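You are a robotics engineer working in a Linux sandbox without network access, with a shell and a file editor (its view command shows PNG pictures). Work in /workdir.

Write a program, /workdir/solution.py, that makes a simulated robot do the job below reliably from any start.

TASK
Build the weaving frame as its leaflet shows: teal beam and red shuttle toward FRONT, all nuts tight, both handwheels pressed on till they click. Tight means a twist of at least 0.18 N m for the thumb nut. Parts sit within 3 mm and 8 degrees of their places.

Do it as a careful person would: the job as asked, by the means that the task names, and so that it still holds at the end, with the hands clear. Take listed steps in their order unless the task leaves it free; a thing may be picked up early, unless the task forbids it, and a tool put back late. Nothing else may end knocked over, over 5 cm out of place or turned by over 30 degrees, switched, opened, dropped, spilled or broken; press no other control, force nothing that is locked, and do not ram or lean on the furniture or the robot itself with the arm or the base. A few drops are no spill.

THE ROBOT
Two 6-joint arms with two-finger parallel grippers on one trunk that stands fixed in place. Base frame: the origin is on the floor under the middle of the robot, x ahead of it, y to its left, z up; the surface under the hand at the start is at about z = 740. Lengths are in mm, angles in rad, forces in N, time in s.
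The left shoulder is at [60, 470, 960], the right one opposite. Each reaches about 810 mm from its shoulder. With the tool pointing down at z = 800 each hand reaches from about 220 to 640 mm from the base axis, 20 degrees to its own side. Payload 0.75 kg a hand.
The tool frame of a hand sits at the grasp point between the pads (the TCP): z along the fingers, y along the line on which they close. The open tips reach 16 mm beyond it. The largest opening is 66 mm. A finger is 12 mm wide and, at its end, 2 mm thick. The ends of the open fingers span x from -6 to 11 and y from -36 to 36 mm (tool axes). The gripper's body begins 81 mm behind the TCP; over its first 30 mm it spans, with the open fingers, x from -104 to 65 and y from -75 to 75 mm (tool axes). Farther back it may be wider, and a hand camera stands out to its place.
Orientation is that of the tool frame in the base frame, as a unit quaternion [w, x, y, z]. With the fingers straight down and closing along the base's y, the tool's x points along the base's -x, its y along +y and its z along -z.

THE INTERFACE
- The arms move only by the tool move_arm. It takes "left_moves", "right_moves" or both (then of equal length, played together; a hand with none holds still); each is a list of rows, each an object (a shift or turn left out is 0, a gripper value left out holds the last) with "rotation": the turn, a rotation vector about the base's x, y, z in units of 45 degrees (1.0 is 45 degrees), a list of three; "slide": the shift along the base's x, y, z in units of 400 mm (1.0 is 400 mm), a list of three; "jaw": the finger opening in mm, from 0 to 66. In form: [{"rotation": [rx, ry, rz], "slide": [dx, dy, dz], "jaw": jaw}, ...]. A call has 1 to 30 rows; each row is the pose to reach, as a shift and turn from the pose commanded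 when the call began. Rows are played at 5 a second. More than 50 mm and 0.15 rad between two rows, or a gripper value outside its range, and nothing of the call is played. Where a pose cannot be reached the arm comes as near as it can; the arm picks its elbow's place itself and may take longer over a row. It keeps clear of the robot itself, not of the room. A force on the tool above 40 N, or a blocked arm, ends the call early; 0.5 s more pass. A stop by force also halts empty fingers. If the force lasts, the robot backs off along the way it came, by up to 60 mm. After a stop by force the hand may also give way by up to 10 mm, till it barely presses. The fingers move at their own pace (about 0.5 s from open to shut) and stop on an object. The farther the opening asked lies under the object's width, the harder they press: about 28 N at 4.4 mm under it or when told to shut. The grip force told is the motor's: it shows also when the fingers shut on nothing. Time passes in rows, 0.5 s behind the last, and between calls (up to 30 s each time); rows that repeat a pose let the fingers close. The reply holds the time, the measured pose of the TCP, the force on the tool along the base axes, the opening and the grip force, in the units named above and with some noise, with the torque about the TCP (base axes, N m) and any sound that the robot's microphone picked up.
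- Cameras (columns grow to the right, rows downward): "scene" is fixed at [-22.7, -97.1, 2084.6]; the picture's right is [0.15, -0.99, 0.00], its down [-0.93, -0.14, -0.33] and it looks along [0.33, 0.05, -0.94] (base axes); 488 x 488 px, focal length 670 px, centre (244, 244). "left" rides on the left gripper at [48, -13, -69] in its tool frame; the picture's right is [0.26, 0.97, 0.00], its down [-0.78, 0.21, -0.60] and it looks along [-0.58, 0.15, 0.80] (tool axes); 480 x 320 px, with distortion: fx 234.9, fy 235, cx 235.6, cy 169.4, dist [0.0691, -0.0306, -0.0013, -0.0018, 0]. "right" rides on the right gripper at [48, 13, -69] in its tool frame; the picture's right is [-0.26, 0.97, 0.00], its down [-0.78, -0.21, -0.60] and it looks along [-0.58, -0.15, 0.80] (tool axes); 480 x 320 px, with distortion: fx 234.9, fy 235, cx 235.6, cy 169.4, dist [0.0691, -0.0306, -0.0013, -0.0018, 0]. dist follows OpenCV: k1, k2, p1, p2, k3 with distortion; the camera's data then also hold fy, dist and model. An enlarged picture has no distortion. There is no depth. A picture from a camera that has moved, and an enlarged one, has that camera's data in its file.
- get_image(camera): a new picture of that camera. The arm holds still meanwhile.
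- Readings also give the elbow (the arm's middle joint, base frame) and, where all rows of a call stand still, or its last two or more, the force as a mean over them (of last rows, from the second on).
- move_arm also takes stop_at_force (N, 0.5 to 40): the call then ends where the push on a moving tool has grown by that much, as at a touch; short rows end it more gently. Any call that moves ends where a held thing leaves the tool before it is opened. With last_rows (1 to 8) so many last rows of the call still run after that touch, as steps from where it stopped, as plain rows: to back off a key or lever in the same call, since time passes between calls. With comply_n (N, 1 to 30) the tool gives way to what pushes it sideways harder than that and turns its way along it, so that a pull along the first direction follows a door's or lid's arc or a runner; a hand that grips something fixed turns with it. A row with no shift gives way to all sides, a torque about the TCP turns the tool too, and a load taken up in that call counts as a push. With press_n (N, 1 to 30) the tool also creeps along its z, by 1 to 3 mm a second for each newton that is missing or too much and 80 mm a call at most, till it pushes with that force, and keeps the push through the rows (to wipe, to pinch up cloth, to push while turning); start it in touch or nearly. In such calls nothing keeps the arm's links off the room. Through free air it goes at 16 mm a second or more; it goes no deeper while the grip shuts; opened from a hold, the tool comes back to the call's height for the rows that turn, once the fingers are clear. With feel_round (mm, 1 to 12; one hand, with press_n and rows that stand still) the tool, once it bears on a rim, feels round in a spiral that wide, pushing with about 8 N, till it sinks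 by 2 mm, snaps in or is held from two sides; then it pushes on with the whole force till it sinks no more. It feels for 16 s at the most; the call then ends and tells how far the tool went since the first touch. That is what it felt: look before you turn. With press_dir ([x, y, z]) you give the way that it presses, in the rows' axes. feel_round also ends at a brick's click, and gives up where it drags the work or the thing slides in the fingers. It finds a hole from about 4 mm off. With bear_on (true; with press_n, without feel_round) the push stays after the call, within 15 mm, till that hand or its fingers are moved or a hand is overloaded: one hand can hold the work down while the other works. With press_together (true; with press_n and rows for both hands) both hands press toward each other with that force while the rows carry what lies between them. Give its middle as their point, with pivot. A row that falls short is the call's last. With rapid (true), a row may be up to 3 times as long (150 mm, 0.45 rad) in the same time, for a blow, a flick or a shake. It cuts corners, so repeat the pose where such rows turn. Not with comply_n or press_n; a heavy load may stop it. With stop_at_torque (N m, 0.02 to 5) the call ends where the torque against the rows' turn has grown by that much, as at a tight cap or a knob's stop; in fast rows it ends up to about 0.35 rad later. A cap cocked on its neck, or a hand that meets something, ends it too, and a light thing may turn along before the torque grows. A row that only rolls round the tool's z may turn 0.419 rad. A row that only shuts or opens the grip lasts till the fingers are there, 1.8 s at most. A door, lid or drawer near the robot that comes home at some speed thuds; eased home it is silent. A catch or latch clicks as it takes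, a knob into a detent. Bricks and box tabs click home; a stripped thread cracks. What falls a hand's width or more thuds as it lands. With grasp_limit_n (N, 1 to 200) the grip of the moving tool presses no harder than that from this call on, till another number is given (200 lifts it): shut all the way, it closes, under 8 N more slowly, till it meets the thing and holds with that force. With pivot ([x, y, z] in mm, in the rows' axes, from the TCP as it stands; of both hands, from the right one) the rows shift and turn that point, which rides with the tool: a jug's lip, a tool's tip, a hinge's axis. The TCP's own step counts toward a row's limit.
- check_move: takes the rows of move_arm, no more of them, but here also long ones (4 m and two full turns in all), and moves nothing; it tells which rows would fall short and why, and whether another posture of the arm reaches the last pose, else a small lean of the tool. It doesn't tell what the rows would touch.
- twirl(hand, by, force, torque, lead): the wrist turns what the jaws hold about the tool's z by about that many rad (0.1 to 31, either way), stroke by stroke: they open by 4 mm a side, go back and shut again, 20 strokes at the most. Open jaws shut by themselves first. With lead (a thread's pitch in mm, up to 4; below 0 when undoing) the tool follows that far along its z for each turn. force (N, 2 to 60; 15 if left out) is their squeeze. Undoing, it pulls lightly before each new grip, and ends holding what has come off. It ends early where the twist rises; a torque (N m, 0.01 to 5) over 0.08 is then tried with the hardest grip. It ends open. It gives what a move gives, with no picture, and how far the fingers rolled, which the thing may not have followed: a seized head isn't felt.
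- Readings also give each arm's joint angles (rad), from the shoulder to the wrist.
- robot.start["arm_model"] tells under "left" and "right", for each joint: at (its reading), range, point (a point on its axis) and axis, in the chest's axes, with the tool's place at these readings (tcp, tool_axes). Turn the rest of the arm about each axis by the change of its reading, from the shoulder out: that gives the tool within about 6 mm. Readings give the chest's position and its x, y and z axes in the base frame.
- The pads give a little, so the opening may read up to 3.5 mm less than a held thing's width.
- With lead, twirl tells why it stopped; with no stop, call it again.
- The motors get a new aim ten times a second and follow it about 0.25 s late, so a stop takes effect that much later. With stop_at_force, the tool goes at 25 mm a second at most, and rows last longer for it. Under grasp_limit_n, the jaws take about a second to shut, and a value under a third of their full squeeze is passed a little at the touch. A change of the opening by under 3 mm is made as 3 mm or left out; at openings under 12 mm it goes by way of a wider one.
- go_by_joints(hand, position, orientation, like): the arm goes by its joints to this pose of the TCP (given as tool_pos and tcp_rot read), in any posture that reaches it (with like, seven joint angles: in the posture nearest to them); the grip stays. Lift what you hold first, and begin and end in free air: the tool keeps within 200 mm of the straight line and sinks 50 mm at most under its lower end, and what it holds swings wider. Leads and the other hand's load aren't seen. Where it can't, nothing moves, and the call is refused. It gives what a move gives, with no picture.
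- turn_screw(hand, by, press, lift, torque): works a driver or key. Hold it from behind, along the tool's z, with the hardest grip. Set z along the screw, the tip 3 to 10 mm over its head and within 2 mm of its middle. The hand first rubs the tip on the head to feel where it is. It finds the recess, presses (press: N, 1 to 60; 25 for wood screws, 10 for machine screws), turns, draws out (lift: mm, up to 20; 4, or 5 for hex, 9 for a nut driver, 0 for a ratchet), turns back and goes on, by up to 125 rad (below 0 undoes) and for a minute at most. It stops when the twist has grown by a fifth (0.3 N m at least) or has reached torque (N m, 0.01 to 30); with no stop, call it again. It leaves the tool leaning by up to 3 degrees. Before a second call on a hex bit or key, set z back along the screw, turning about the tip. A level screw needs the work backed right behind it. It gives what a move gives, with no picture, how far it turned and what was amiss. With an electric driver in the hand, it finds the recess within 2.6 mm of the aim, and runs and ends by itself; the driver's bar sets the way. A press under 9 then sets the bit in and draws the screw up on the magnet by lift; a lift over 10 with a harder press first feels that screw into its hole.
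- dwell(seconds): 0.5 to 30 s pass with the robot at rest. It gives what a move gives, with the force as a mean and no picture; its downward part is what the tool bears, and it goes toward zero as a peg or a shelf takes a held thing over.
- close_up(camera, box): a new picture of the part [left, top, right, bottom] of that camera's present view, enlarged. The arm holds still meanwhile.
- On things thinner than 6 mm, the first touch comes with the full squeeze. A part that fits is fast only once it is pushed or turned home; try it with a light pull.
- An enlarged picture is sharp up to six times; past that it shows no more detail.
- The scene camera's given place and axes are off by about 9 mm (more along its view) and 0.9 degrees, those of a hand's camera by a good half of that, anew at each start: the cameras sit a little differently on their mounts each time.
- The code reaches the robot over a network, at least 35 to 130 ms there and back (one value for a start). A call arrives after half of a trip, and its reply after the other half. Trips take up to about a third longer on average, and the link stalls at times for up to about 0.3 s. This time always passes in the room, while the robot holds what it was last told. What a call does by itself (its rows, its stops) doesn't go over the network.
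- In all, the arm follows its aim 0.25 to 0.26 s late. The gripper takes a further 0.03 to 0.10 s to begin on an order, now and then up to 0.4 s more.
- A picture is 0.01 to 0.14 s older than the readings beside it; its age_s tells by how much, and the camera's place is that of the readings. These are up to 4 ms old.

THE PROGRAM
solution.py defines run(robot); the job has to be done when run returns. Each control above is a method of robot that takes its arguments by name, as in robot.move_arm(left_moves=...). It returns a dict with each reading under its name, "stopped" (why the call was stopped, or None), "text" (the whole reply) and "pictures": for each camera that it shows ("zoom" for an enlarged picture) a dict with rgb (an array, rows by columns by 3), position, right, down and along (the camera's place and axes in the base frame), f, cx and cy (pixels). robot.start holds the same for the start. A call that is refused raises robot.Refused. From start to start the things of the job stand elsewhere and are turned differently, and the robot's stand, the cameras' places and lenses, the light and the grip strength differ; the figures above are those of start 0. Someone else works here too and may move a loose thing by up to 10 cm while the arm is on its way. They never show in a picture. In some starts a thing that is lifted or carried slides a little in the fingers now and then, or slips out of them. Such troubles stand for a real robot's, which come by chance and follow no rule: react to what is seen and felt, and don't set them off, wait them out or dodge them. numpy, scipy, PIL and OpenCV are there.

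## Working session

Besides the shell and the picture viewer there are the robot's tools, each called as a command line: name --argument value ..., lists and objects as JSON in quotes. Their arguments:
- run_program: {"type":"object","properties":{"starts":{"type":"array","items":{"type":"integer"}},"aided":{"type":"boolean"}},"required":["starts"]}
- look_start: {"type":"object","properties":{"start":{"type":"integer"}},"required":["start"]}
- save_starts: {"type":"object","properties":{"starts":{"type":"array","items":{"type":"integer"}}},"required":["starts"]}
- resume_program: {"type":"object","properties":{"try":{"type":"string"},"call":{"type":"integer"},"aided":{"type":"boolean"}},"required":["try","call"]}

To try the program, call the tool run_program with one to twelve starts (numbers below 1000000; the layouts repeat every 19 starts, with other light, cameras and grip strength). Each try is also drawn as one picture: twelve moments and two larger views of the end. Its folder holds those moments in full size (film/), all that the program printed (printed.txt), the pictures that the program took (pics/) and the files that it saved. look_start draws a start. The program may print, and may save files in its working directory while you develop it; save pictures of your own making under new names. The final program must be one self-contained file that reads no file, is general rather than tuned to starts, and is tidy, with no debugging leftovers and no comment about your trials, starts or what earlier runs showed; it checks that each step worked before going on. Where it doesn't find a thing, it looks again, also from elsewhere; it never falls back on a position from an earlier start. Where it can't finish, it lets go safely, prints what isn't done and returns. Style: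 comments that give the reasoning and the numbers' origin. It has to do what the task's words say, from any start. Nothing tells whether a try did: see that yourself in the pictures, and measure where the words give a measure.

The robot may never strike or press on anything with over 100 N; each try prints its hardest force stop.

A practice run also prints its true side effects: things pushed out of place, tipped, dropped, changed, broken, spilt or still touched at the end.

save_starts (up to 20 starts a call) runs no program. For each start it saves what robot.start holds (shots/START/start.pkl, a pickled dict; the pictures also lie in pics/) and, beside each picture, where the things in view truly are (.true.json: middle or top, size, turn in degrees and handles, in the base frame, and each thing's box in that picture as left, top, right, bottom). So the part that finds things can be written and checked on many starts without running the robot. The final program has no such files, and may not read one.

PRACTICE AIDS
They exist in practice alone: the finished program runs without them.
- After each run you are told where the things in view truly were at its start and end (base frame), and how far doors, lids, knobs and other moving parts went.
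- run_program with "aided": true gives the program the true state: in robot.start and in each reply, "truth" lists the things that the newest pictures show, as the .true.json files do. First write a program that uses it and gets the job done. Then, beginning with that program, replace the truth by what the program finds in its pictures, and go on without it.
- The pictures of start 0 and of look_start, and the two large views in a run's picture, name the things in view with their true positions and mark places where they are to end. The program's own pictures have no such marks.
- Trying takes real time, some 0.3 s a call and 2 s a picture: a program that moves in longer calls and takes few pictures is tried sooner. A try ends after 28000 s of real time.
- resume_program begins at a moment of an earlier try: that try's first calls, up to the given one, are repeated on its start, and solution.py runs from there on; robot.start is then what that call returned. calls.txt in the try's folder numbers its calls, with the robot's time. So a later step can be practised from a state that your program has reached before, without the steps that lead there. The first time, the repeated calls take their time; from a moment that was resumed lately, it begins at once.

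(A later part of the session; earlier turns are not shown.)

```bash
cd /workdir; cat src/j_grasps.py
```

```text
# ======================================================================================
# The ways to hold each part, and which of them an arm can use at a given place.
# ======================================================================================

PINCH = np.array([3.4, 0.0, 13.0])  # between the fingertips, 3 mm short of their ends
HOVER = 45.0  # so far off a grasp, the fingers are clear of the part
ALL_ROUND = range(-165, 181, 15)
ASLANT = (-55, -45, -30, -15, 0, 15, 30, 45, 55)
# How far each finger opens beyond the part, the margin that it then keeps from other things,
# and the cost of that. Costs count in about a half of what it takes to move a part once.
PLAYS = [(9.0, 3.5, 0.0), (6.0, 2.0, 0.3), (4.0, 2.0, 0.6), (3.0, 0.8, 1.2)]


def grasps_at(point, closing, width, leans, deeper=0.0, cost=0.0):
    """Tool poses that pinch a part at a point, leaning about the closing line by so many
    degrees, with the camera on either side. Round parts are taken deeper in the fingers."""
    for lean, flip in itertools.product(leans, (1, -1)):
        pointing = turn(closing * lean * DEG) @ (EY if closing[2] else -EZ)
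        axes = np.c_[np.cross(flip * closing, pointing), flip * closing, pointing]
        yield pose(point - axes @ (PINCH - EZ * deeper), axes), width, cost


class Grasps:
    def __init__(self, name, axis, folds, *families):
        """The part looks the same after each of so many turns about the axis: its twins."""
        self.twins = np.array([spin(axis, 2 * np.pi * k / folds) for k in range(folds)])
        # The gripper's body must keep off the part itself, too.
        kept = [grasp for grasp in itertools.chain(*families) if all(
            (carry(grasp[0], BODY_SKIN) @ s.normals.T - s.offsets).max(1).min() > 6
            for s in SHAPES[name].solids)]
        self.poses, self.widths, self.costs = (np.array(column) for column in zip(*kept))

    def nearest(self, tool, number):
        """The number and twin of the grasp that comes nearest to a tool pose in the part's
        frame. The present number stands unless another is clearly nearer."""
        pinches = (self.twins @ self.poses[:, None] @ pose(PINCH)).reshape(-1, 4, 4)
        off = np.linalg.norm(gap(pinches, tool @ pose(PINCH)) * (1, 1, 1, 60, 60, 60), axis=1)
        off = off.reshape(len(self.poses), -1)
        off[number] -= 4
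        number, twin = np.unravel_index(off.argmin(), off.shape)
        return number, self.twins[twin]


def beam_grasps(name):
    return Grasps(name, EY, 36, *[grasps_at((0, y, 0), EX, 29, ASLANT[1:-1], 5, abs(y) / 60)
                                  for y in (-25, 0, 25)])


def slat_grasps(name, z, width):
    return Grasps(name, EZ, 2, *[grasps_at((0, y, z), EX, width, ASLANT, 0, abs(y) / 80)
                                 for y in (-40, -20, 0, 20, 40)])


# For turning, a nut lies along the wrist's last joint, in the middle of the pads: near their
# edge it is squeezed out as the twist grows.
NUT_TWIRL = shift(3, 0, 21.5) @ DOWN
# A side is held by one of the posts between its slots.
POSTS = [(-46.5, 0.5), (-15.5, 0.0), (15.5, 0.0), (46.5, 0.5)]
GRASPS = {
    "side": Grasps("side", EZ, 2, *[grasps_at((x, 0, 33), EY, 20, ASLANT, 0, cost)
                                    for x, cost in POSTS]),
    "teal beam": beam_grasps("teal beam"),
    "cream beam": beam_grasps("cream beam"),
    # Held by its ends, a cap can be rolled upright; from its back, only if it is taken high.
    "cap": Grasps("cap", EZ, 1, grasps_at((14, 0, 6.5), EY, 20, ALL_ROUND),
                  grasps_at((15, 0, 6.5), EX, 56, ALL_ROUND, 0, 0.4),
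                  grasps_at((15, 0, 3.5), EX, 56, (-142, -135, -128, 128, 135, 142), 0, 0.4),
                  grasps_at((8, 0, 6), EZ, 12, ALL_ROUND, 0, 0.4)),
    "nut": Grasps("nut", EZ, 12, grasps_at((0, 0, 9), EY, 25.5, ALL_ROUND, 2.5),
                  [(NUT_TWIRL, 25.5, 0.0)]),
    "wheel": Grasps("wheel", EY, 72, grasps_at((0, -1, -2), EX, 39.8, range(-90, 91, 15))),
    "heddle": slat_grasps("heddle", 70, 8),
    "shed stick": slat_grasps("shed stick", 21, 6),
    "shuttle": slat_grasps("shuttle", 22, 6),
}


def backed_off(tools, distance):
    """Tool poses moved off their grasps, as steeply upward as the fingers' faces allow."""
    closing, moved = tools[..., :3, 1], tools.copy()
    moved[..., :3, 3] += distance * unit(EZ - closing * closing[..., 2:])
    return moved


def strain(arm, tools):
    """The cost of these tool poses for the arm, regardless of what stands about. It grows
    with the tool's lean, the camera's, and toward the limits of the joints."""
    q = arm.model.joints(np.array([tools, backed_off(tools, HOVER)]))
    # A nearly stretched arm steers poorly; keeping the elbow bent costs only 8 mm of reach.
    spare = np.minimum(np.minimum(arm.spare(q[0]), arm.spare(q[1])), q[..., 2].min(0) - 0.6)
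    steep = -tools[:, 2, 2]
    sight = -tools[:, 2, :3] @ unit(PINCH - arm.model.mount()[:3, 3])
    cost = 1.5 * (1 - steep) + 1.2 * (1 - sight) + 1.2 * np.clip(1 - spare / 0.25, 0, 1) ** 2
    return np.where(spare > 0.01, cost, np.inf)


def squeeze(tools, width, heights):
    """The cost of fitting the hand in at these poses, and the opening to come in with."""
    cost, opening = np.full(len(tools), np.inf), np.zeros(len(tools))
    left = np.flatnonzero(heights.clear(tools, BODY_SKIN, 6.0))
    for play, margin, price in PLAYS:
        wide = min(width + 2 * play, WIDEST)
        fits = heights.clear(tools[left], finger_points(wide), margin)
        cost[left[fits]], opening[left[fits]] = price, wide
        left = left[~fits]
    return cost, opening


def bearable(arm, tools, heights):
    """The plan's margins are there to take up what a load lies off its intended grasp.
    Whether these true tool poses stay within them."""
    return (arm.reaches(tools) > -0.03) & heights.clear(tools, BODY_SKIN, 0.8)


def holds(arm, name, stances, heights, wanted=True):
    """The cost of holding a part at each stance, by each grasp, as each of its twins.
    Without an arm, only the hand is considered."""
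    grasps = GRASPS[name]
    tools = np.array(stances)[:, None, None] @ (grasps.twins @ grasps.poses[:, None])
    # The tool leans by 57 degrees at the most, and its closing line by 33.
    able = (tools[..., 2, 2] < -0.55) & (np.abs(tools[..., 2, 1]) < 0.55)
    able &= np.asarray(wanted)[..., None]
    cost = np.where(able, grasps.costs[:, None], np.inf)
    if arm is not None and able.any():
        cost[able] += strain(arm, tools[able])
    for width in set(grasps.widths):
        some = np.isfinite(cost) & (grasps.widths == width)[:, None]
        cost[some] += squeeze(tools[some], width, heights)[0]
    return cost


# ======================================================================================
# The leaflet's steps, and planning how a part gets to its seat.
# ======================================================================================

AXLE_Z = BOARD + SLOTS[2][2] + 6  # a beam's stubs, 12 mm thick, lie on the floors of their slots
SIDE_TOP = BOARD + SIDE_HEIGHT
WHEEL_Y = -89.0
CORNERS = list(itertools.product(both(STUD_X), both(STUD_Y)))
STEPS = [
    [("side", shift(0, y, BOARD)) for y in both(STUD_Y)],
    [("teal beam", shift(-BEAM_X, 0, AXLE_Z)), ("cream beam", shift(BEAM_X, 0, AXLE_Z))],
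    [("cap", flat(x, y, SIDE_TOP, np.pi * (x > 0))) for x, y in CORNERS],
    [("nut", shift(x, y, SIDE_TOP + CAP_HEIGHT)) for x, y in CORNERS],
    [("wheel", shift(x, WHEEL_Y, AXLE_Z)) for x in both(BEAM_X)],
    [("heddle", shift(z=BOARD + SLOTS[0][2]))],
    [("shuttle", shift(-STICK_X, 0, BOARD + SLOTS[1][2])),
     ("shed stick", shift(STICK_X, 0, BOARD + SLOTS[1][2]))],
]
# The heddle leaves a finger little room, so the sticks are let go this far above their seats.
# A nut slips on its stud's tip by some 2.5 mm before the thread takes.
LET_GO = {"shuttle": 7.0, "shed stick": 7.0, "nut": 6.5}
# How a part can be set down on the mat for a while, and at what cost.
PARKING = {
    "side": [(UPRIGHT, 0)],
    "cap": [(UPRIGHT, 0), (ON_SIDE, 0.3), (ON_OTHER_SIDE, 0.3), (UPSIDE_DOWN, 0.3)],
    "nut": [(UPRIGHT, 0), (ON_SIDE, 2)],
    "wheel": [(ON_SIDE, 0.5), (ON_OTHER_SIDE, 0.5)],
}
MOVE_COST = 2.0


class Seat:
    def __init__(self, step, name, T):
        self.step, self.name, self.T = step, name, T
        self.part, self.tried = None, False
        self.done = False  # a nut has to be tight as well

    @property
    def last_held(self):
        """The part's pose when the hand lets go, in the base's frame."""
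        return shift(z=LET_GO.get(self.name, 0)) @ self.T

    @property
    def grasps(self):
        """Which grasps will do: a nut is turned about the tool's own axis, and a wheel is
        pushed from behind."""
        poses = GRASPS[self.name].poses
        if self.name == "nut":
            return np.arange(len(poses)) == len(poses) - 1
        return (poses[:, 1, 2] > 0.2) | (self.name != "wheel")


class Move:
    """One arm takes a part by a grasp and sets it down at a goal: a seat or a parking place."""

    def __init__(self, cost, arm, part, number, twin, goal, seat):
        self.cost, self.arm, self.part, self.goal, self.seat = cost, arm, part, goal, seat
        grasps, self.number = GRASPS[part.name], number
        self.grasp, self.width = grasps.poses[number], grasps.widths[number]
        self.twin = grasps.twins[twin]


def parking_places(name, heights, base, rng, count):
    """Random free places on the mat and on the base's board, and what it costs to use each."""
    if name not in PARKING:  # beams and slats can only go back to their holders
        return [pose(HOLDERS[name][0])], np.array([4.0])
    places, costs = [], []
    for (rest, cost), (ground, half, share) in itertools.product(PARKING[name], (
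            (pose(), MAT_HALF, 1.0), (base @ shift(z=BOARD), np.array([45, 45]), 0.3))):
        rest = rest @ pose(-SHAPES[name].middle)
        rest[2, 3] -= carry(rest, SHAPES[name].corners)[:, 2].min()
        poses = hinge(2, rng.uniform(-np.pi, np.pi, 12 * count))
        poses[:, :2, 3] = rng.uniform(-1, 1, (len(poses), 2)) * half
        poses = ground @ poses @ rest
        spots = SKINS[name] @ poses[:, :3, :3].swapaxes(1, 2) + poses[:, None, :3, 3]
        free = heights.under(spots, 12.0) < ground[2, 3] + 7.5
        free &= (np.abs(spots[..., :2]) < MAT_HALF - 8).all(2)
        chosen = poses[free.all(1)][:int(share * count / (1 + 2 * cost))]
        places += list(chosen)
        costs += [cost] * len(chosen)
    return places, np.array(costs, float)


def plan_move(bench, part, seats, places=(), prices=()):
    """The first move on the cheapest way of a part to one of the seats, by way of these
    parking places if that helps. With no seats, the way ends at a parking place."""
    heights, name = bench.heights([part]), part.name
    stances = [bench.base.T @ seat.last_held for seat in seats] + list(places)
    numbers = np.arange(len(GRASPS[name].poses))
    taking, setting = [], []  # by arm, grasp and twin; by arm, stance and grasp
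    for arm in bench.arms:
        cost = holds(arm, name, [part.world], heights, arm.load is None and part.holder is None)[0]
        if part.holder is arm:
            cost[part.grasp] = 0
        taking.append(cost + [[bench.grudges[part, arm, number]] for number in numbers])
        # A relay may go on by any grasp; otherwise only those count that can be had now.
        wanted = np.array([seat.grasps for seat in seats] + [numbers >= 0] * len(places))
        if not (len(seats) and len(places)):
            wanted &= np.isfinite(cost).any(1)
        cost = holds(arm, name, stances, heights, wanted)
        if part.holder is arm:
            tools = (np.array(stances)[:, None] @ GRASPS[name].twins @ inverse(part.T)).reshape(-1, 4, 4)
            cost[:, part.grasp][~bearable(arm, tools, heights).reshape(len(stances), -1)] = np.inf
        setting.append(cost.min(2))
    taking, setting = np.array(taking), np.array(setting)
    for k, seat in enumerate(seats):
        setting[:, k] += [[bench.hindrance(arm, seat)] for arm in bench.arms]
    prices = np.r_[np.zeros(len(seats)), prices]
    to_go = np.where(np.arange(len(stances)) < (len(seats) or len(stances)), 0, np.inf)
    for _ in range(4):
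        onward = (setting + (to_go + prices)[:, None]).min(1) + MOVE_COST
        to_go = np.minimum(to_go, (setting + onward[:, None]).min((0, 2)))
    arriving = setting + (to_go + prices)[:, None] + MOVE_COST
    total = taking + arriving.min(1)[..., None]
    a, number, twin = np.unravel_index(total.argmin(), total.shape)
    k = arriving[a, :, number].argmin()
    return Move(total.min(), bench.arms[a], part, number, twin, stances[k],
                seats[k] if k < len(seats) else None)
```

```bash
cd /workdir; cat src/k_handling.py
```

```text
# ======================================================================================
# Taking parts, setting them down and putting them in.
# ======================================================================================

SURE = 0.75  # the agreement from which a fit needs no second thoughts
FRAME_SEEN = 0.6  # from afar; a frame that is off along its long edges reaches 0.5
BEARING = 7.0  # N upward; in free air the reading stays within 4 N
# The heights over its seat at which a part can catch on the frame: on the studs' tips, on
# the sides' tops with its shoulders, and on the rims of its slots.
CATCHES = {"side": (66,), "teal beam": (27, 20), "cream beam": (27, 20), "cap": (21, 6),
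           "nut": (9,), "heddle": (34, 27), "shuttle": (20, 12), "shed stick": (20, 12)}
SLATS = ("heddle", "shuttle", "shed stick")


def apart(shape, A, B, weights=1):
    """How far any corner of a shape's box moves from one pose to the other."""
    corners = list(itertools.product(*zip(shape.low, shape.high)))
    return np.linalg.norm((carry(A, corners) - carry(B, corners)) * weights, axis=1).max()


def doubt_at_rest(part, mm=2.0):
    """The longer a lying part is, the less it can be tilted from how it was last seen."""
    half, axes = (part.shape.high - part.shape.low) / 2, part.T[:3, :3]
    tilts = mm * np.minimum(1.5 * DEG, 0.6 / np.hypot(np.roll(half, 1), np.roll(half, 2)))
    spread = doubt_of(mm, mm / 2, 0, mm)
    spread[3:, 3:] += axes * tilts ** 2 @ axes.T
    return spread


def twin_like(name, T, like):
    """Of the poses that are the same as T for that part, the one nearest to another."""
    twins = GRASPS[name].twins if name in GRASPS else [pose()]
    if len(twins) > 2:  # round
        axis = unit(turn_of(twins[1]))
        return T @ spin(axis, turn_of(inverse(T) @ like) @ axis)
    return min(T @ twins, key=lambda twin: size_of(gap(twin, like))[1])


class Handling(Bench):
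    def __init__(self, robot):
        super().__init__(robot)
        self.seats = [Seat(step, *seat) for step, seats in enumerate(STEPS) for seat in seats]
        self.rng = np.random.default_rng(0)
        self.grudges = collections.Counter()  # added costs of the grasps that have failed

    @property
    def frame(self):
        return [self.base] + [seat.part for seat in self.seats if seat.part is not None]

    @property
    def loose(self):
        return [part for part in self.parts[1:] if part.seat is None]

    @property
    def aboard(self):
        """The loose parts that lie on the base, and go where it goes."""
        return [part for part in self.loose if part.holder is None and part.T is not None
                and (np.abs(carry(inverse(self.base.T), part.middle)[:2]) < (115, 86)).all()]

    def put_frame(self, T):
        motion = T @ inverse(self.base.T)
        for part in self.frame + self.aboard:
            part.T = motion @ part.T

    def haunts(self, name):
        """A part that is lost may have stayed at a seat to which it was brought."""
        return super().haunts(name) + [self.base.T @ shift(y=-6 * (name == "wheel")) @ seat.last_held
                                       for seat in self.seats
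                                       if seat.name == name and seat.tried and seat.part is None]

    def at_seat(self, part, seat):
        """Whether a part sits in a seat; a nut may be anywhere on its stud, a wheel on its stub."""
        off = (inverse(self.base.T @ seat.T) @ part.world)[:3, 3]
        play = {"nut": EZ * np.clip(off[2], 0, 9), "wheel": EY * np.clip(off[1], -13, 0)}
        place = self.base.T @ pose(play.get(part.name, 0 * EZ)) @ seat.T
        return apart(part.shape, part.world, twin_like(part.name, place, part.world)) < 4

    def put_in(self, part, seat):
        part.seat, seat.part, seat.done = seat, part, part.name != "nut"
        if seat.done:
            part.T = twin_like(part.name, self.base.T @ seat.T, part.T)

    def unseat(self, part):
        if part.seat is not None:
            part.seat.part, part.seat.done, part.seat = None, False, None

    def measure(self, group, views, spread, tries=12, enough=ENOUGH):
        """Fits a group of things in the views; if they show poorly, then also from poses
        round about. Returns whether they showed."""
        start = [thing.world for thing in group]
        best = (-np.inf, 0, start)
        for k in range(tries + 1):
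            wide = spread * (4 if k else 1)
            off = self.rng.multivariate_normal(np.zeros(6), wide) * min(k, 0.5 + k / 8)
            motion = nudge(start[0], off) @ inverse(start[0])
            poses, _, merit = fit(group, views, self.things, wide, (6.0, 3.0, 1.5),
                                  [motion @ T for T in start], start=start[0])
            if len(group) == 1:
                poses[0] = twin_like(group[0].name, poses[0], start[0])
            # An unlikely pose has to agree with the pictures clearly better than a likely one.
            off = gap(start[0], poses[0])
            score = merit - 0.04 * (k > 0) - min(0.008 * off @ np.linalg.solve(spread, off), 0.12)
            best = max(best, (score, merit, poses), key=lambda entry: entry[0])
            if best[1] > SURE - 0.02 * k:
                break
        log('  measure', group[0].name, len(group), 'tries', k, best[1], gap(start[0], best[2][0]) * [1, 1, 1, 1e3, 1e3, 1e3])  #DEV
        if best[1] > enough:
            for thing, T in zip(group, best[2]):
                thing.T = T if thing.holder is None else inverse(thing.holder.tool) @ T
        return best[1] > enough

    def measure_load(self, arm, views, doubt=1.0, enough=ENOUGH):
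        """A held part may slide between the fingers and swing about their closing line; else
        they keep it in their middle and square to their faces."""
        part, axes = arm.load, arm.tool[:3, :3]
        grasp = GRASPS[part.name].poses[part.grasp] @ pose(PINCH)
        part.T = nudge(pose(PINCH), gap(pose(PINCH), part.T @ grasp) * (1, 0, 1, 0, 1, 0)) @ inverse(grasp)
        lever = part.world[:3, 3] - carry(arm.tool, PINCH)
        slopes = np.block([[axes, np.cross(axes.T, lever).T], [np.zeros((3, 3)), axes]])
        # A nut's tilt hardly shows, and its weight has no lever to swing it.
        swings = [0.5, 0.7, 1.0] if part.name == "nut" else [0.8, 3.0, 0.6] if part.name in SLATS else [1.5, 3.0, 1.0]
        spread = slopes @ np.diag(np.r_[1.5, 0.5, 1.5, np.array(swings) * DEG] ** 2) @ slopes.T
        if not self.measure([part], views, spread * doubt ** 2, int(12 * doubt ** 2), enough):
            raise Trouble(f"the {part.name} does not show in the hand", part)
        part.grasp, twin = GRASPS[part.name].nearest(inverse(part.T), part.grasp)
        part.T = part.T @ twin

    def measure_frame(self, view):
        """From close by, many of the frame's edges are wood on wood and do not show."""
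        return self.measure(self.frame, [view], doubt_of(0.7, 0.15, 0.04, 0.3), 0, enough=0.4)

    def find_frame(self, *arms):
        """Steps back for a view of the whole frame, and searches for it if it has moved."""
        last, views = self.base.T, []
        riders = [(part, inverse(last) @ part.T) for part in self.frame[1:]]
        rest = [thing for thing in self.things if thing not in self.frame + self.aboard]
        for distance, heading in ((240, None), (300, 45), (300, -45), (380, 0)):
            for arm in arms or self.nearest_arms(self.base.middle):
                view = self.view_of(arm, self.base.middle, distance, heading)
                if view is not None:
                    views.append(view)
                    break
            else:
                continue
            best = try_at(self.base, last, views, rest, 1, riders)
            if best[0] < FRAME_SEEN:
                places = [shift(x, y) @ last for x, y in itertools.product((-26, 0, 26), repeat=2)]
                places += [T for T in likely_places("base", views, rest, self.heights(self.parts), 2)
                           if T[:3, 0] @ last[:3, 0] > 0]
                for rough in (1.8, 1):
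                    tries = sorted((try_at(self.base, T, views, rest, rough, riders) for T in places),
                                   key=lambda pair: -pair[0])
                    best, places = tries[0], [T for _, T in tries[:3]]
            log('  frame', best[0], gap(last, best[1]) * [1, 1, 1, 1e3, 1e3, 1e3])  #DEV
            if best[0] > (FRAME_SEEN if len(views) < 3 else ENOUGH):
                self.put_frame(flat(*best[1][:2, 3], 0, yaw_of(best[1])))
                self.measure_frame(view)
                return
        raise Trouble("the frame is not to be found", self.base)

    def check_mat(self, view):
        """Someone else may have put a part where the mat is taken to be bare."""
        taken = cv2.dilate(np.uint8(covered(view, view.stage(self.things))), np.ones((15, 15))) > 0
        odd = covered(view, [(Thing("mat's top", MAT_TOP), pose())]) & ~taken & ~view.blue
        spots = on_level(view, np.argwhere(cv2.erode(np.uint8(odd), np.ones((7, 7))))[:, ::-1], 0.0)
        area = (view.depth(spots) ** 2).sum() / view.f ** 2
        log('  odd', area)  #DEV
        if area > 200:  # mm², two fifths of a nut
            raise Trouble("something unknown lies on the mat", place=np.median(spots, 0))

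    def reach_for(self, arm, thing, grasp):
        """Brings the open fingers down round a thing that was just measured."""
        goal = thing.T @ grasp
        arm.line(backed_off(goal, 25), backed_off(goal, 9), pace=14)
        for off in (5, 1, 0, 0):
            if off or size_of(gap(arm.tool, goal) * (1, 1, 1, 0, 0, 0))[0] > 1.2:
                arm.steer(backed_off(goal, off), PINCH)
        miss = (inverse(goal) @ arm.tool @ pose(PINCH))[:3, 3] - PINCH
        log('  reached', miss)  #DEV
        if np.linalg.norm(miss) > 3.5:
            raise Trouble(f"the fingers did not get round the {thing.name}", thing)

    def take(self, move):
        arm, part = move.arm, move.part
        part.T = planned = part.T @ move.twin
        opening = squeeze((part.T @ move.grasp)[None], move.width, self.heights([part]))[1][0]
        self.travel(arm, arm.model.joints(backed_off(part.T @ move.grasp, HOVER)), opening)
        view = arm.look()
        if not self.measure([part], [view], doubt_at_rest(part)):
            raise Trouble(f"the {part.name} is not where it was", part)
        self.check_mat(view)
        if apart(part.shape, planned, part.T) > 6:
            raise Trouble(f"the {part.name} lies otherwise than planned for")
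        self.reach_for(arm, part, move.grasp)
        lying = inverse(arm.tool) @ part.T
        arm.grip(0)
        log('  gripped', arm.opening, move.width)  #DEV
        # The tips may come down on the shuttle's yarn, which is 4.5 mm thicker than its wood.
        if not -4.5 < arm.opening - move.width < 3 + 3 * (part.name == "shuttle"):
            raise Trouble(f"the fingers shut to {arm.opening} mm on the {part.name}", part)
        part.T, part.grasp, part.holder, arm.load = lying, move.number, arm, part
        if not (part.name == "wheel" and move.seat is not None and self.at_seat(part, move.seat)):
            arm.line(shift(z=35) @ arm.tool, pace=12)
            self.measure_load(arm, [arm.look()])

    def release(self, arm, opening):
        part = arm.load
        if part is not None:
            part.T, part.holder, arm.load = part.world, None, None
        arm.grip(max(opening, arm.opening + 4.5))

    def let_go(self, arm, opening):
        self.release(arm, opening)
        arm.line(backed_off(arm.tool, 12), backed_off(arm.tool, HOVER), pace=12)

    def best_twin(self, arm, goal):
        """The twin of a goal that suits the load as it lies in the hand, and the opening with
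        which to let go there."""
        part, grasps = arm.load, GRASPS[arm.load.name]
        goals, heights = goal @ grasps.twins, self.heights()
        tools = goals @ inverse(part.T)
        for judged in (tools, goals @ grasps.poses[part.grasp]):
            cost, openings = squeeze(judged, grasps.widths[part.grasp], heights)
            cost += strain(arm, judged) + 0.1 * np.abs(arm.model.joints(tools) - arm.q).max(1)
            cost[~bearable(arm, tools, heights)] = np.inf
            if part.name == "nut":  # the first stroke has to be long enough to start the thread
                cost -= 0.3 * arm.side * arm.model.joints(tools)[:, 5]
            if np.isfinite(cost.min()):
                return goals[cost.argmin()], openings[cost.argmin()]
        raise Trouble(f"as it lies in the hand, the {part.name} cannot be set down as planned")

    def lower(self, arm, goal, point, end, stride=2.5):
        """Steers the load down till a point of it is at that height over its goal, or till it
        bears on something. Returns the height at which it stays."""
        at, target = carry(arm.load.T, point), carry(goal, point)
        off = carry(arm.tool, at) - target
        owed = 0.0  # how far the arm has fallen behind; friction alone accounts for up to 8 mm
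        for _ in range(60):
            if off[2] < end + 0.5 or owed > 11 or arm.force[2] > BEARING:
                break
            step = min(stride / max(np.linalg.norm(off[:2]), 1), off[2] - end + 0.7)
            arm.steer(shift(z=off[2] - step) @ goal @ inverse(arm.load.T), at)
            before, off = off, carry(arm.tool, at) - target
            owed = max(owed + 0.8 * step - (before - off)[2], 0)
        log('  lowered', off[2], 'of', end, 'owed', owed, gap(arm.load.world, goal) * [1, 1, 1, 1e3, 1e3, 1e3], arm.force)  #DEV
        return off[2]

    def park(self, move):
        arm, part = move.arm, move.part
        goal, opening = self.best_twin(arm, move.goal)
        self.travel(arm, arm.model.joints(shift(z=30) @ goal @ inverse(part.T)))
        view = arm.look()
        self.measure_load(arm, [view])
        self.check_mat(view)
        goal = twin_like(part.name, goal, part.world)
        arm.line(shift(z=4) @ goal @ inverse(part.T), pace=12)
        self.lower(arm, goal, part.shape.middle, 0.5)
        self.let_go(arm, opening)
        part.T = lay(part.name, part.T, self.heights([part]))
        if not self.measure([part], [arm.look()], doubt_at_rest(part, 2.5)):
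            raise Trouble(f"the {part.name} is not where it was set down", part)

    def watch(self, arm, goal):
        """A hand's camera sees a slat that it holds only edge-on, so the other one comes to
        look at it from the side, where nothing hides its goal. Returns whether it could."""
        other, part = arm.other, arm.load
        target = carry(goal, part.shape.middle * (1, 1, 0)) + 25 * EZ
        q, poses = (np.concatenate(v) for v in zip(*[self.outlooks(other, target, far)[:2]
                                                     for far in (190, 230, 280)]))
        cameras = (poses @ other.model.mount())[:, :3, 3]
        sight = unit(target - cameras) @ goal[:3, :3]
        cost = (np.linalg.norm(target - cameras, axis=1) / 150 + 0.15 * np.abs(q - other.q).max(1)
                + 4 * np.linalg.norm(np.abs(sight) - (0.62, 0.35, 0.7), axis=1))
        tool = goal @ inverse(part.T)
        stage = [(thing, thing.T) for thing in self.frame] + [(Thing("body", BODY), tool)] + arm.riders(tool)[:1]
        points = carry(goal, SKINS[part.name][::5])
        cells = np.rint(6 * sight) @ (400, 20, 1)
        for cell in np.unique(cells):
            camera = cameras[cells == cell].mean(0)
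            met = cast(stage, camera, unit(points - camera))[0]
            cost[cells == cell] += 8 * np.mean(met < np.linalg.norm(points - camera, axis=1) - 4)
        cost[other.off_other_arm(q) < 130] = np.inf
        best = np.argsort(cost)[:min(np.isfinite(cost).sum(), 600)]
        best = best[self.heights().clear(poses[best], other.outline(), 12.0)]
        best = best[other.off_other(poses[best], other.outline()) > 60]
        log('  watch', len(best), cost[best[:1]], sight[best[:1]])  #DEV
        if len(best):
            self.travel(other, q[best[0]], WIDEST, alone=False)
        return len(best) > 0

    def measure_both(self, arm, watched):
        """Measures the frame and the load over it. Returns whether the frame showed."""
        views = [arm.other.look()] if watched else []
        views.append(arm.look())
        shows = [self.measure_frame(view) for view in views]
        if watched and all(shows):
            # The cameras differ by half a millimetre; the frame brings them to agree.
            seen = fit(self.frame, views[:1], self.things, doubt_of(0.7, 0.3, 0.04, 0.3), (3.0, 1.5))
            views[0].T = self.base.T @ inverse(seen[0][0]) @ views[0].T
        self.measure_load(arm, views, enough=0.38)  # against the frame, wood shows poorly
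        return any(shows)

    def hover(self, arm, goal, height):
        """Takes the load straight up to a height over its goal, and only then squares it."""
        part = arm.load
        tool = shift(z=height) @ goal @ inverse(part.T)
        low = carry(part.world, part.shape.corners)[:, 2].min() - carry(goal, part.shape.corners)[:, 2].min()
        if low < height:
            arm.line(shift(z=height + 5 - low) @ arm.tool, pace=10)
        arm.line(shift(z=5) @ tool, tool, pace=12)
        if size_of(gap(arm.tool, tool))[0] > 8 and arm.home_in(shift(z=3) @ tool, 4) > 8:
            raise Trouble(f"the {arm.name} arm does not get the {part.name} over its place")

    def insert(self, move):
        """Lowers the load into its seat, with a look after each place where it can catch.
        Returns the opening with which to let go, and the arm that has the better view."""
        arm, part, seat = move.arm, move.part, move.seat
        catches, floor = CATCHES[part.name], LET_GO.get(part.name, 0)
        goal, opening = self.best_twin(arm, self.base.T @ seat.last_held)
        place = shift(z=-floor) @ inverse(self.base.T) @ goal
        over = shift(z=catches[0] + 20) @ place @ inverse(part.T)
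        self.travel(arm, arm.model.joints(self.base.T @ over))
        watched, stalled, failures = False, False, 0
        for peck in range(24):
            if not watched and (failures == 3 or peck == 0 and part.name in SLATS):
                watched = self.watch(arm, self.base.T @ place)
            # The hand and its load may hide nearly all of the frame.
            shows = self.measure_both(arm, watched)
            if not shows and peck == 0:
                self.find_frame(arm)
                self.travel(arm, arm.model.joints(self.base.T @ over))
                watched = watched and self.watch(arm, self.base.T @ place)
                shows = self.measure_both(arm, watched)
            if not shows and watched:
                raise Trouble("the frame is not where it was", self.base)
            goal = twin_like(part.name, self.base.T @ place, part.world)
            height = part.world[2, 3] - goal[2, 3]
            # Once it is past all catches, only an end that has stayed up matters.
            weights = (0.4, 0.4, 1) if height < catches[-1] - 3 else 1
            tilted = apart(part.shape, part.world, shift(z=height) @ goal, weights) > 3
            log('  peck', peck, 'height', height, tilted, gap(part.world, goal) * [1, 1, 1, 1e3, 1e3, 1e3])  #DEV
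            if height < floor + 1.5 and not tilted:
                return opening, arm.other if watched else arm
            failures += stalled or tilted and peck > 0
            if failures > 10:
                break
            # What the cameras cannot tell is found by trying a little to the side.
            goal = nudge(goal, self.rng.normal(0, 0.12 * min(failures, 5), 6) * (1, 1, 0, 0, 0, 0.008))
            tool = goal @ inverse(part.T)
            if not bearable(arm, np.array([shift(z=floor) @ tool]), self.heights())[0]:
                raise Trouble(f"the {part.name} has turned too far in the fingers")
            if peck == 0 or tilted:
                height = catches[0] + 7
                self.hover(arm, goal, height)
            elif stalled:
                arm.steer(shift(z=height + 5) @ tool, part.T[:3, 3], rise=True)
            depth = max([catch - 4.5 for catch in catches if catch < height + 2.5], default=0)
            if depth == 0 and height > floor + 10:
                arm.line(shift(z=floor + 4) @ tool, pace=8)
            depth = depth if depth > floor + 3 else floor
            stalled = self.lower(arm, goal, np.zeros(3), depth, 2.0) > depth + 1.5
        raise Trouble(f"the {part.name} does not go in", part)

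    def sits(self, part, seat, views):
        """Whether these views show a part in a seat."""
        part.T = goal = twin_like(part.name, self.base.T @ seat.T, part.T)
        shows = self.measure([part], views, doubt_at_rest(part, 1.2) + doubt_of(0, 1.3, 0, 0))
        log('  SEATED?', part.name, shows, apart(part.shape, part.T, goal), gap(goal, part.T) * [1, 1, 1, 1e3, 1e3, 1e3])  #DEV
        if not (shows and apart(part.shape, part.T, goal) < 4):
            return False
        part.T = goal
        return True

    def confirm(self, arm, part, seat):
        """Looks whether a part that was let go sits in its seat: from where an arm is, if one
        is given, and from elsewhere if need be."""
        for heading in (None,) * (arm is not None) + (60, -60, 0):
            view = arm.look() if heading is None else self.look_at(part.middle, 150, heading)
            if view is not None:
                self.measure_frame(view)
                if self.sits(part, seat, [view]):
                    return None if part.seat else self.put_in(part, seat)
        self.unseat(part)
        raise Trouble(f"the {part.name} does not sit in its place", part)
```

```bash
cd /workdir; cat src/l_fastening.py src/n_job.py
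```

```text
# ======================================================================================
# Tightening the nuts and pressing the wheels on.
# ======================================================================================

STROKE = 2.7  # the last joint rolls so far to either side
PITCH = 1.0  # a nut was seen to sink 0.86 mm in a stroke of 5.4 rad
# N m beyond the joints' friction: a third over the 0.18 asked for. The fingers slip over the
# nut's flats at about 0.45, which bounds the twist.
TIGHT = 0.24
# Where a hand can hold the frame down against a push on the rear wheel, in the base's frame,
# and at what cost; from the far side's top there is less leverage against tipping.
HOLD_DOWN = [((30, 15, BOARD), 0.0), ((30, 35, BOARD), 0.1), ((15.5, STUD_Y, SIDE_TOP), 0.5)]
LEANING = np.array([spin(EZ, azimuth * DEG) @ spin(EY, lean * DEG) @ spin(EZ, roll * DEG) @ DOWN
                    for lean in (0, 15, 30, 45, 55) for roll in range(0, 360, 30)
                    for azimuth in range(0, 360, 20 if lean else 360)])
SHUT_HAND = np.r_[BODY_SKIN, finger_points(0)]


def touches(arm, spots, way, within, heights, alone=True):
    """The cheapest pose with the shut fingertips 8 mm short of one of these (point, cost)
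    spots, pointing within so many degrees of the way to press. Returns cost and pose."""
    turns = LEANING[LEANING[:, :3, 2] @ way > np.cos(within * DEG)] @ pose(-PINCH - 3 * EZ)
    tools = np.concatenate([pose(point - 8 * way) @ turns for point, _ in spots])
    cost = strain(arm, tools) + np.repeat([price for _, price in spots], len(turns))
    able = np.isfinite(cost)
    able[able] = heights.clear(tools[able], SHUT_HAND, 3.5) & heights.clear(tools[able], BODY_SKIN, 12.0)
    if not alone:
        # The other hand has yet to come 25 mm nearer.
        apart = np.minimum(*[arm.off_other(backed_off(tools[able], off), SHUT_HAND) for off in (0, HOVER)])
        apart = np.minimum(apart, arm.off_other_arm(arm.model.joints(tools[able])) - 75)
        cost[able] += np.where(apart > 35, np.clip(1 - apart / 80, 0, 1), np.inf)
    cost[~able] = np.inf
    return cost.min(), tools[cost.argmin()]


def clicked(arm):
    """Whether the last thing heard was a wheel going home, not one coming off."""
    return arm.heard[-1:] in (["snap"], ["click"])


class Fastening(Handling):
    def stroke(self, arm):
        """Turns the nut that is between the fingers. Returns whether the twist ended it."""
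        at = inverse(NUT_TWIRL)[:3, 3]
        aims, start = [], arm.q
        for angle in np.linspace(0, STROKE - arm.rolled, int((STROKE - arm.rolled) / 0.14) + 2)[1:]:
            # The nut is 3 mm off the last joint's axis; the wrist leans to make up for that.
            q = start - arm.side * angle * np.eye(6)[5]
            tools = arm.model.tool(np.r_[[start, q], q + 1e-5 * np.eye(6)[3:5]])
            spots = (tools @ pose(at))[:, :2, 3]
            q[3:5] += np.linalg.solve((spots[2:] - spots[1]).T / 1e-5, spots[0] - spots[1])
            aims.append(arm.aim + q - start)
        return "torque" in (arm.play(aims, stop_at_torque=TIGHT)["stopped"] or "")

    def start_nut(self, arm, seat):
        """The first stroke, with the nut still in the hand."""
        nut = arm.load
        if arm.tool[2, 2] < -np.cos(4 * DEG):
            self.stroke(arm)
        self.release(arm, 40)
        self.put_in(nut, seat)

    def tighten(self, seat):
        """Runs a nut down its stud, stroke by stroke, and tightens it."""
        nut = seat.part
        tools = nut.T @ GRASPS["nut"].twins @ NUT_TWIRL
        arm = min(self.arms, key=lambda arm: np.linalg.norm(arm.tool[:3, 3] - tools[0, :3, 3])
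                  + 1e3 * (arm.reaches(tools).max() < 0))
        if np.linalg.norm(arm.tool[:3, 3] - tools[0, :3, 3]) > 12:
            tool = tools[strain(arm, tools).argmin()]
            self.travel(arm, arm.model.joints(backed_off(tool, HOVER)), 40)
            self.measure_frame(arm.look())
            self.reach_for(arm, nut, inverse(nut.T) @ tool)
        for _ in range(16):
            arm.roll(-STROKE - arm.rolled)
            height = self.nut_height(arm, seat)
            goal = twin_like("nut", nut.T, arm.tool @ inverse(NUT_TWIRL)) @ NUT_TWIRL
            if size_of(gap(arm.tool, goal))[1] > 2.5:
                arm.line(shift(z=1.5) @ goal, pace=8)
            for _ in range(5):
                miss = carry(goal, PINCH) - carry(arm.tool, PINCH)
                if np.linalg.norm(miss * (1, 1, 0.5)) < 1:
                    break
                arm.steer(goal, PINCH, rise=miss[2] > 2)
            arm.grip(0)
            if abs(arm.opening - 25) > 3:
                raise Trouble(f"the fingers shut to {arm.opening} mm on the nut", nut)
            tight = self.stroke(arm)
            log('  stroke', height, arm.rolled, tight, arm.torque[2], arm.force, arm.opening)  #DEV
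            arm.grip(40)
            nut.T = shift(z=-np.clip(height, 0, PITCH * STROKE / np.pi)) @ nut.T
            if tight and self.nut_height(arm, seat) < 1.5:
                nut.T, seat.done = self.base.T @ seat.T, True
                return self.let_go(arm, 40)
        raise Trouble("a nut does not come tight", nut)

    def nut_height(self, arm, seat):
        """Measures how far a nut stands above its seat."""
        view, nut = arm.look(), seat.part
        self.measure_frame(view)
        shows = self.measure([nut], [view], doubt_of(1, 1.5, 0.3, 0.3), 4)
        off = (inverse(self.base.T @ seat.T) @ nut.T)[:3, 3]
        if not shows or np.linalg.norm(off[:2]) > 5:
            raise Trouble("a nut is not on its stud", nut)
        nut.T = pose(nut.T[:3, 3])
        return off[2]

    def hold_spots(self, seat):
        return [(carry(self.base.T, np.array(point) * (np.sign(seat.T[0, 3]), 1, 1)), cost)
                for point, cost in HOLD_DOWN]

    def hindrance(self, arm, seat):
        """What a seat costs an arm beyond its own reach: for a wheel, the other hand's help."""
        if seat.name != "wheel":
            return 0.0
        return touches(arm.other, self.hold_spots(seat), -EZ, 35, self.heights())[0]

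    def bring_tips(self, arm, spots, way, within):
        cost, tool = touches(arm, spots, way, within, self.heights(), alone=False)
        if not np.isfinite(cost):
            raise Trouble(f"the {arm.name} hand has no room to press")
        arm.grip(0)
        self.travel(arm, arm.model.joints(backed_off(tool, HOVER)), alone=False)
        return tool

    def hold_down(self, arm, seat):
        """The frame slides at 9 N and a wheel takes up to 25, so one hand bears down on it."""
        tool = self.bring_tips(arm, self.hold_spots(seat), -EZ, 35)
        arm.line(tool, shift(z=-5) @ tool, pace=10)
        self.bear_down(arm)

    def bear_down(self, arm):
        arm.press(unit(-EZ - 0.15 * self.base.T[:3, 1]), 25, bear_on=True)
        log('  holding', arm.force)  #DEV

    def lift_off(self, arm):
        """Ends a hand's bearing down."""
        arm.relax()
        arm.home_in(shift(z=HOVER + 15) @ arm.tool, 6)

    def shove(self, arm, goal):
        """Pushes the wheel toward the frame, harder each time, till it clicks. The soft arm,
        pushed one way, strains sideways and tilts by 3 mrad for each newton, which jams the
        wheel; so the hand gives way, turns against the tilt, and rocks a little."""
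        way, time = self.base.T[:3, 1], np.arange(1, 16)[:, None] / 15
        ramp, rocking = np.minimum(2.5 * time, 1), 0.04 * np.sin(4 * np.pi * time) * arm.tool[:3, 1]
        last, turned = 5, np.zeros(3)
        for force in (12, 18, 23, 27, 27):
            if clicked(arm):
                break
            more = gap(arm.tool, goal)[3:] + 0.003 * (force - last) * np.cross(arm.tool[:3, 2], way)
            last, turned = force, turned + more
            stopped = arm.press(way, force, ramp * more + rocking, comply_n=4)["stopped"]
            log('  shoved', force, arm.heard, arm.force, arm.torque, gap(goal, arm.tool) * [1, 1, 1, 1e3, 1e3, 1e3])  #DEV
            if stopped:  # an overload also ends the other hand's bearing down
                return self.bear_down(arm.other)
        # It ends with a light push, since a pull of 5 N may take the wheel off again.
        arm.press(way, 4, -ramp * turned)

    def push_on(self, move):
        """Pushes the wheel that is in the hand on its stub."""
        arm, wheel, seat = move.arm, move.part, move.seat
        goal, opening = self.best_twin(arm, self.base.T @ seat.T)

        def tool_at(short):
            place = twin_like("wheel", self.base.T @ shift(y=-short) @ seat.T, goal)
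            return place @ inverse(wheel.T)

        def off():
            return (inverse(self.base.T @ seat.T) @ wheel.world)[:3, 3]

        # The stub meets the bore 12.5 mm short of the wheel's seat.
        if not self.at_seat(wheel, seat):
            self.travel(arm, arm.model.joints(tool_at(24)))
        self.hold_down(arm.other, seat)
        for _ in range(5):
            arm.home_in(pose(self.base.T[:3, 1] * (-22 - off()[1])) @ arm.tool, 4)
            view, arm.heard = arm.look(), []
            self.measure_load(arm, [view])
            self.measure_frame(view)
            arm.home_in(tool_at(17), 2, 3)
            for _ in range(5):
                if np.linalg.norm(off()[::2]) < 0.8:
                    break
                arm.steer(tool_at(-off()[1]), wheel.T[:3, 3], rise=True)
            arm.press(self.base.T[:3, 1], 5)
            log('  touched', off(), arm.force)  #DEV
            if off()[1] < -9 and np.linalg.norm(off()[::2]) < 5:  # it stands on the stub's rim
                arm.press(self.base.T[:3, 1], 12, feel_round=3)
                log('  felt', off(), arm.force)  #DEV
            if off()[1] > -8 and np.linalg.norm(off()[::2]) < 5:
                self.shove(arm, tool_at(0))
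            log('  pushed', arm.heard, off(), arm.force)  #DEV
            if clicked(arm):
                break
        else:
            raise Trouble("the wheel does not click on its stub")
        self.let_go(arm, opening + 6)
        if clicked(arm):
            self.put_in(wheel, seat)
        self.lift_off(arm.other)
        if not seat.done:
            raise Trouble("the wheel came off again", wheel)
        self.confirm(arm, wheel, seat)

# ======================================================================================
# The job: the leaflet's steps in their order, and carrying on when one goes wrong.
# ======================================================================================

MAX_FAILURES = 14


class Job(Dragging):
    def __init__(self, robot):
        super().__init__(robot)
        self.failures = 0
        self.settled = False  # whether the frame stands where it is to stand for the next part

    def places_for(self, part, heights, count):
        """Parking places. They stay the same from plan to plan, so that a relay keeps to its way."""
        return parking_places(part.name, heights, self.base.T, np.random.default_rng(self.failures), count)

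    @property
    def due(self):
        """The seats of the present step that are not done."""
        waiting = [seat for seat in self.seats if not seat.done]
        return [seat for seat in waiting if seat.step == waiting[0].step]

    def best_move(self, relays):
        """The cheapest move toward a due seat, or None. A part in the hand comes first, and
        parts near the frame are used up early, since they hem it in."""
        held = [part for part in self.loose if part.holder is not None]
        moves, places = [], {}
        for part in held or self.loose:
            seats = [seat for seat in self.due if seat.name == part.name and seat.part is None]
            seats = [seat for seat in seats if self.at_seat(part, seat)] or seats
            if not seats:
                continue
            if relays and part.name not in places:
                places[part.name] = self.places_for(part, self.heights(), 50)
            move = plan_move(self, part, seats, *places.get(part.name, ()))
            moves += [move] * bool(np.isfinite(move.cost))
        return min(moves, default=None, key=lambda move: move.cost + np.linalg.norm(
            move.part.middle - self.base.middle) / 400)

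    def clearing_move(self, part, tracks=()):
        """The cheapest move that parks a part away from the frame's tracks, or None."""
        swept = [(self.base.shape, T) for track in tracks for T in track]
        places, prices = self.places_for(part, self.heights([part], swept), 60)
        if not places:
            return None
        prices += [max(280 - abs(T[1, 3]), 0) / 100 for T in places]
        move = plan_move(self, part, [], places, prices)
        return move if np.isfinite(move.cost) else None

    def carry_out(self, move):
        arm, part, seat = move.arm, move.part, move.seat
        log('MOVE', part.name, arm.name, move.cost, 'to', seat.T[:2, 3] if seat else move.goal[:3, 3], 'lean', move.grasp[:3, 2])  #DEV
        self.grudges[part, arm, move.number] += 0.5  # should the move fail, another is tried
        if part.holder is None:
            self.take(move)
        if seat is not None:
            seat.tried = True
        if seat is None:
            self.park(move)
        elif part.name == "wheel":
            self.push_on(move)
        elif part.name == "nut":
            self.insert(move)
            self.start_nut(arm, seat)
        else:
            opening, witness = self.insert(move)
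            self.let_go(arm, opening)
            self.confirm(witness, part, seat)
        self.grudges[part, arm, move.number] -= 0.5

    def serves_at(self, T, blockers):
        """Whether a due seat can be served with the frame there and those parts out of the way."""
        kept = [part.T for part in self.parts]
        self.put_frame(T)
        for part in blockers:
            part.T = self.spare_pose(part)
        serves = bool(self.best_move(False) or self.best_move(True))
        for part, T in zip(self.parts, kept):
            part.T = T
        return serves

    def spare_pose(self, part):
        """A stand-in for the place where a part will be parked: by the nearer front corner."""
        return shift(*(np.array([-120, np.copysign(320, part.middle[1])]) - part.middle[:2])) @ part.T

    def make_way(self, stuck=(), thorough=False):
        """No part can go straight to its seat: relays one, clears the way or drags the frame."""
        planner, relay = DragPlanner(self, stuck), self.best_move(True)
        # A drag ends some 4 mm and 2 degrees off its plan.
        errors = [np.zeros(6)] if thorough else [np.r_[4, 0, 0, 0, 0, yaw] for yaw in both(2 * DEG)]
        for stand in planner.stands(90 if thorough else 30):
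            blockers = [part for k, part in enumerate(planner.movable) if stand.blockers & 2 << k]
            if not stand.legs:
                if relay is not None:
                    break
                continue
            heights = self.heights(self.frame + self.aboard + blockers)
            grips = [planner.grip_for(leg, heights) for leg in stand.legs]
            if None in grips or not all(self.serves_at(nudge(stand.T, error), blockers) for error in errors):
                continue
            tracks = [planner.track(leg) for leg in stand.legs]
            log('PLAN', [(round(t[-1, 0, 3]), round(t[-1, 1, 3]), round(yaw_of(t[-1]) / DEG)) for t in tracks], [p.name for p in blockers], stand.score)  #DEV
            if not blockers:
                self.settled = len(tracks) == 1
                return self.drag(*grips[0], tracks[0])
            move = next(filter(None, (self.clearing_move(part, tracks) for part in blockers)), None)
            return self.make_way((*stuck, *blockers), thorough) if move is None else self.carry_out(move)
        if relay is not None:
            self.settled = True
            return self.carry_out(relay)
        if not thorough:
            return self.make_way(stuck, True)
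        raise Trouble(f"no way to bring the {self.due[0].name} to its place")

    def advance(self):
        for seat in self.due:
            if seat.part is not None:
                return self.tighten(seat)
        move = self.best_move(False) or self.settled and self.best_move(True)
        self.settled = bool(move) and move.seat is None
        return self.carry_out(move) if move else self.make_way()

    def withdraw(self, arm):
        """Frees a hand that is down among the parts, and takes it up. Returns the place
        where it lost its load, if it did."""
        arm.ease()
        arm.relax()
        part, place = arm.load, None
        if part is not None and arm.opening < GRASPS[part.name].widths[part.grasp] - 4.5:
            place = part.middle * (1, 1, 0)
            part.T = part.holder = arm.load = None
        for k in range(3):
            if self.heights().clear(arm.tool[None], arm.outline(), 12.0)[0]:
                break
            if arm.load is None and k == 0:
                arm.grip(arm.opening + 8)
            arm.home_in(backed_off(arm.tool, HOVER), 8, 2)
        return place

    def take_stock(self, place, suspect=None):
        """Looks whether the parts round a place are where they were. Returns the view."""
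        view = self.look_at(place, 210)
        for part in self.parts[1:]:
            doubted = part is suspect or part.seat is None and part.T is not None and (
                np.linalg.norm((part.middle - place)[:2]) < 130)
            if not doubted or part.holder is not None or part.T is None:
                continue
            if view is not None and self.measure([part], [view], doubt_at_rest(part), 6):
                continue
            close = self.look_at(part.middle, 170, 45)
            if close is None or not self.measure([part], [close], doubt_of(3, 3, 6, 6), 30):
                self.unseat(part)
                part.T = None
        return view

    def recover(self, trouble):
        """Gets the hands clear and brings what is known of the bench up to date."""
        place, suspect = trouble.place, trouble.suspect
        for arm in sorted(self.arms, key=lambda arm: arm.load is None):
            lost = self.withdraw(arm)
            place = place if lost is None else lost
        self.find_frame()
        if suspect is not None and suspect.T is not None and suspect is not self.base:
            if suspect.holder is None:
                place = suspect.middle
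            else:
                self.find_load(suspect.holder)
        view = None if place is None else self.take_stock(place, suspect)
        self.find_all(self.parts, [view] * (view is not None), place)
        for part in self.frame[1:]:
            if not self.at_seat(part, part.seat):
                self.unseat(part)
        for part, seat in itertools.product(self.loose, self.due):
            # A wheel counts only once it has been heard to click.
            if (part.name == seat.name != "wheel" and part.holder is None and seat.part is None
                    and self.at_seat(part, seat)):
                self.put_in(part, seat)

    def find_load(self, arm):
        """Looks for a part that has swung far in the fingers, against a plain background."""
        self.rest(arm)
        self.measure_load(arm, [arm.look()], 2.5)

    def inspect(self):
        """A last look at every part in its seat, from nearer by where it does not show."""
        self.find_frame()
        views = [self.look_at(self.base.middle + EZ * 30, 220, heading) for heading in (-50, 50)]
        views = [view for view in views if view is not None]
        for seat in self.seats:
            if not self.sits(seat.part, seat, views):
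                self.confirm(None, seat.part, seat)

    def build(self):
        """Returns whether the frame was finished."""
        trouble = None
        for _ in range(150):
            try:
                if not self.surveyed:
                    self.survey()
                elif trouble is not None:
                    self.recover(trouble)
                trouble = None
                checkpoint(self)  #DEV
                if not self.due:
                    self.inspect()
                    return True
                self.advance()
            except Trouble as error:
                print(f"Trouble: {error}.")
                log('TROUBLE', str(error))  #DEV
                checkpoint(self)  #DEV
                trouble, self.failures = error, self.failures + 1
                if self.failures > MAX_FAILURES:
                    break
        return False

    def stand_down(self):
        """Sets down whatever the hands hold, and takes them away from the work."""
        for arm in sorted(self.arms, key=lambda arm: arm.load is not None):
            for step in (self.withdraw, self.put_down, self.rest):
                try:
                    step(arm)
                except Trouble as error:
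                    print(f"Trouble: {error}.")

    def put_down(self, arm):
        if arm.load is not None:
            move = self.clearing_move(arm.load)
            if move is None:
                raise Trouble(f"there is no place to set the {arm.load.name} down")
            self.park(move)


def run(robot):
    job = Job(robot)
    job = Job(_Counted(robot)); _LOG['bench'] = job  #DEV
    job.unfold()
    finished = job.build()
    job.stand_down()
    undone = [seat.name for seat in job.seats if not seat.done]
    log('END', finished, undone)  #DEV
    print("The weaving frame is built." if finished else f"Not done: {', '.join(undone) or 'the last check'}.")
```

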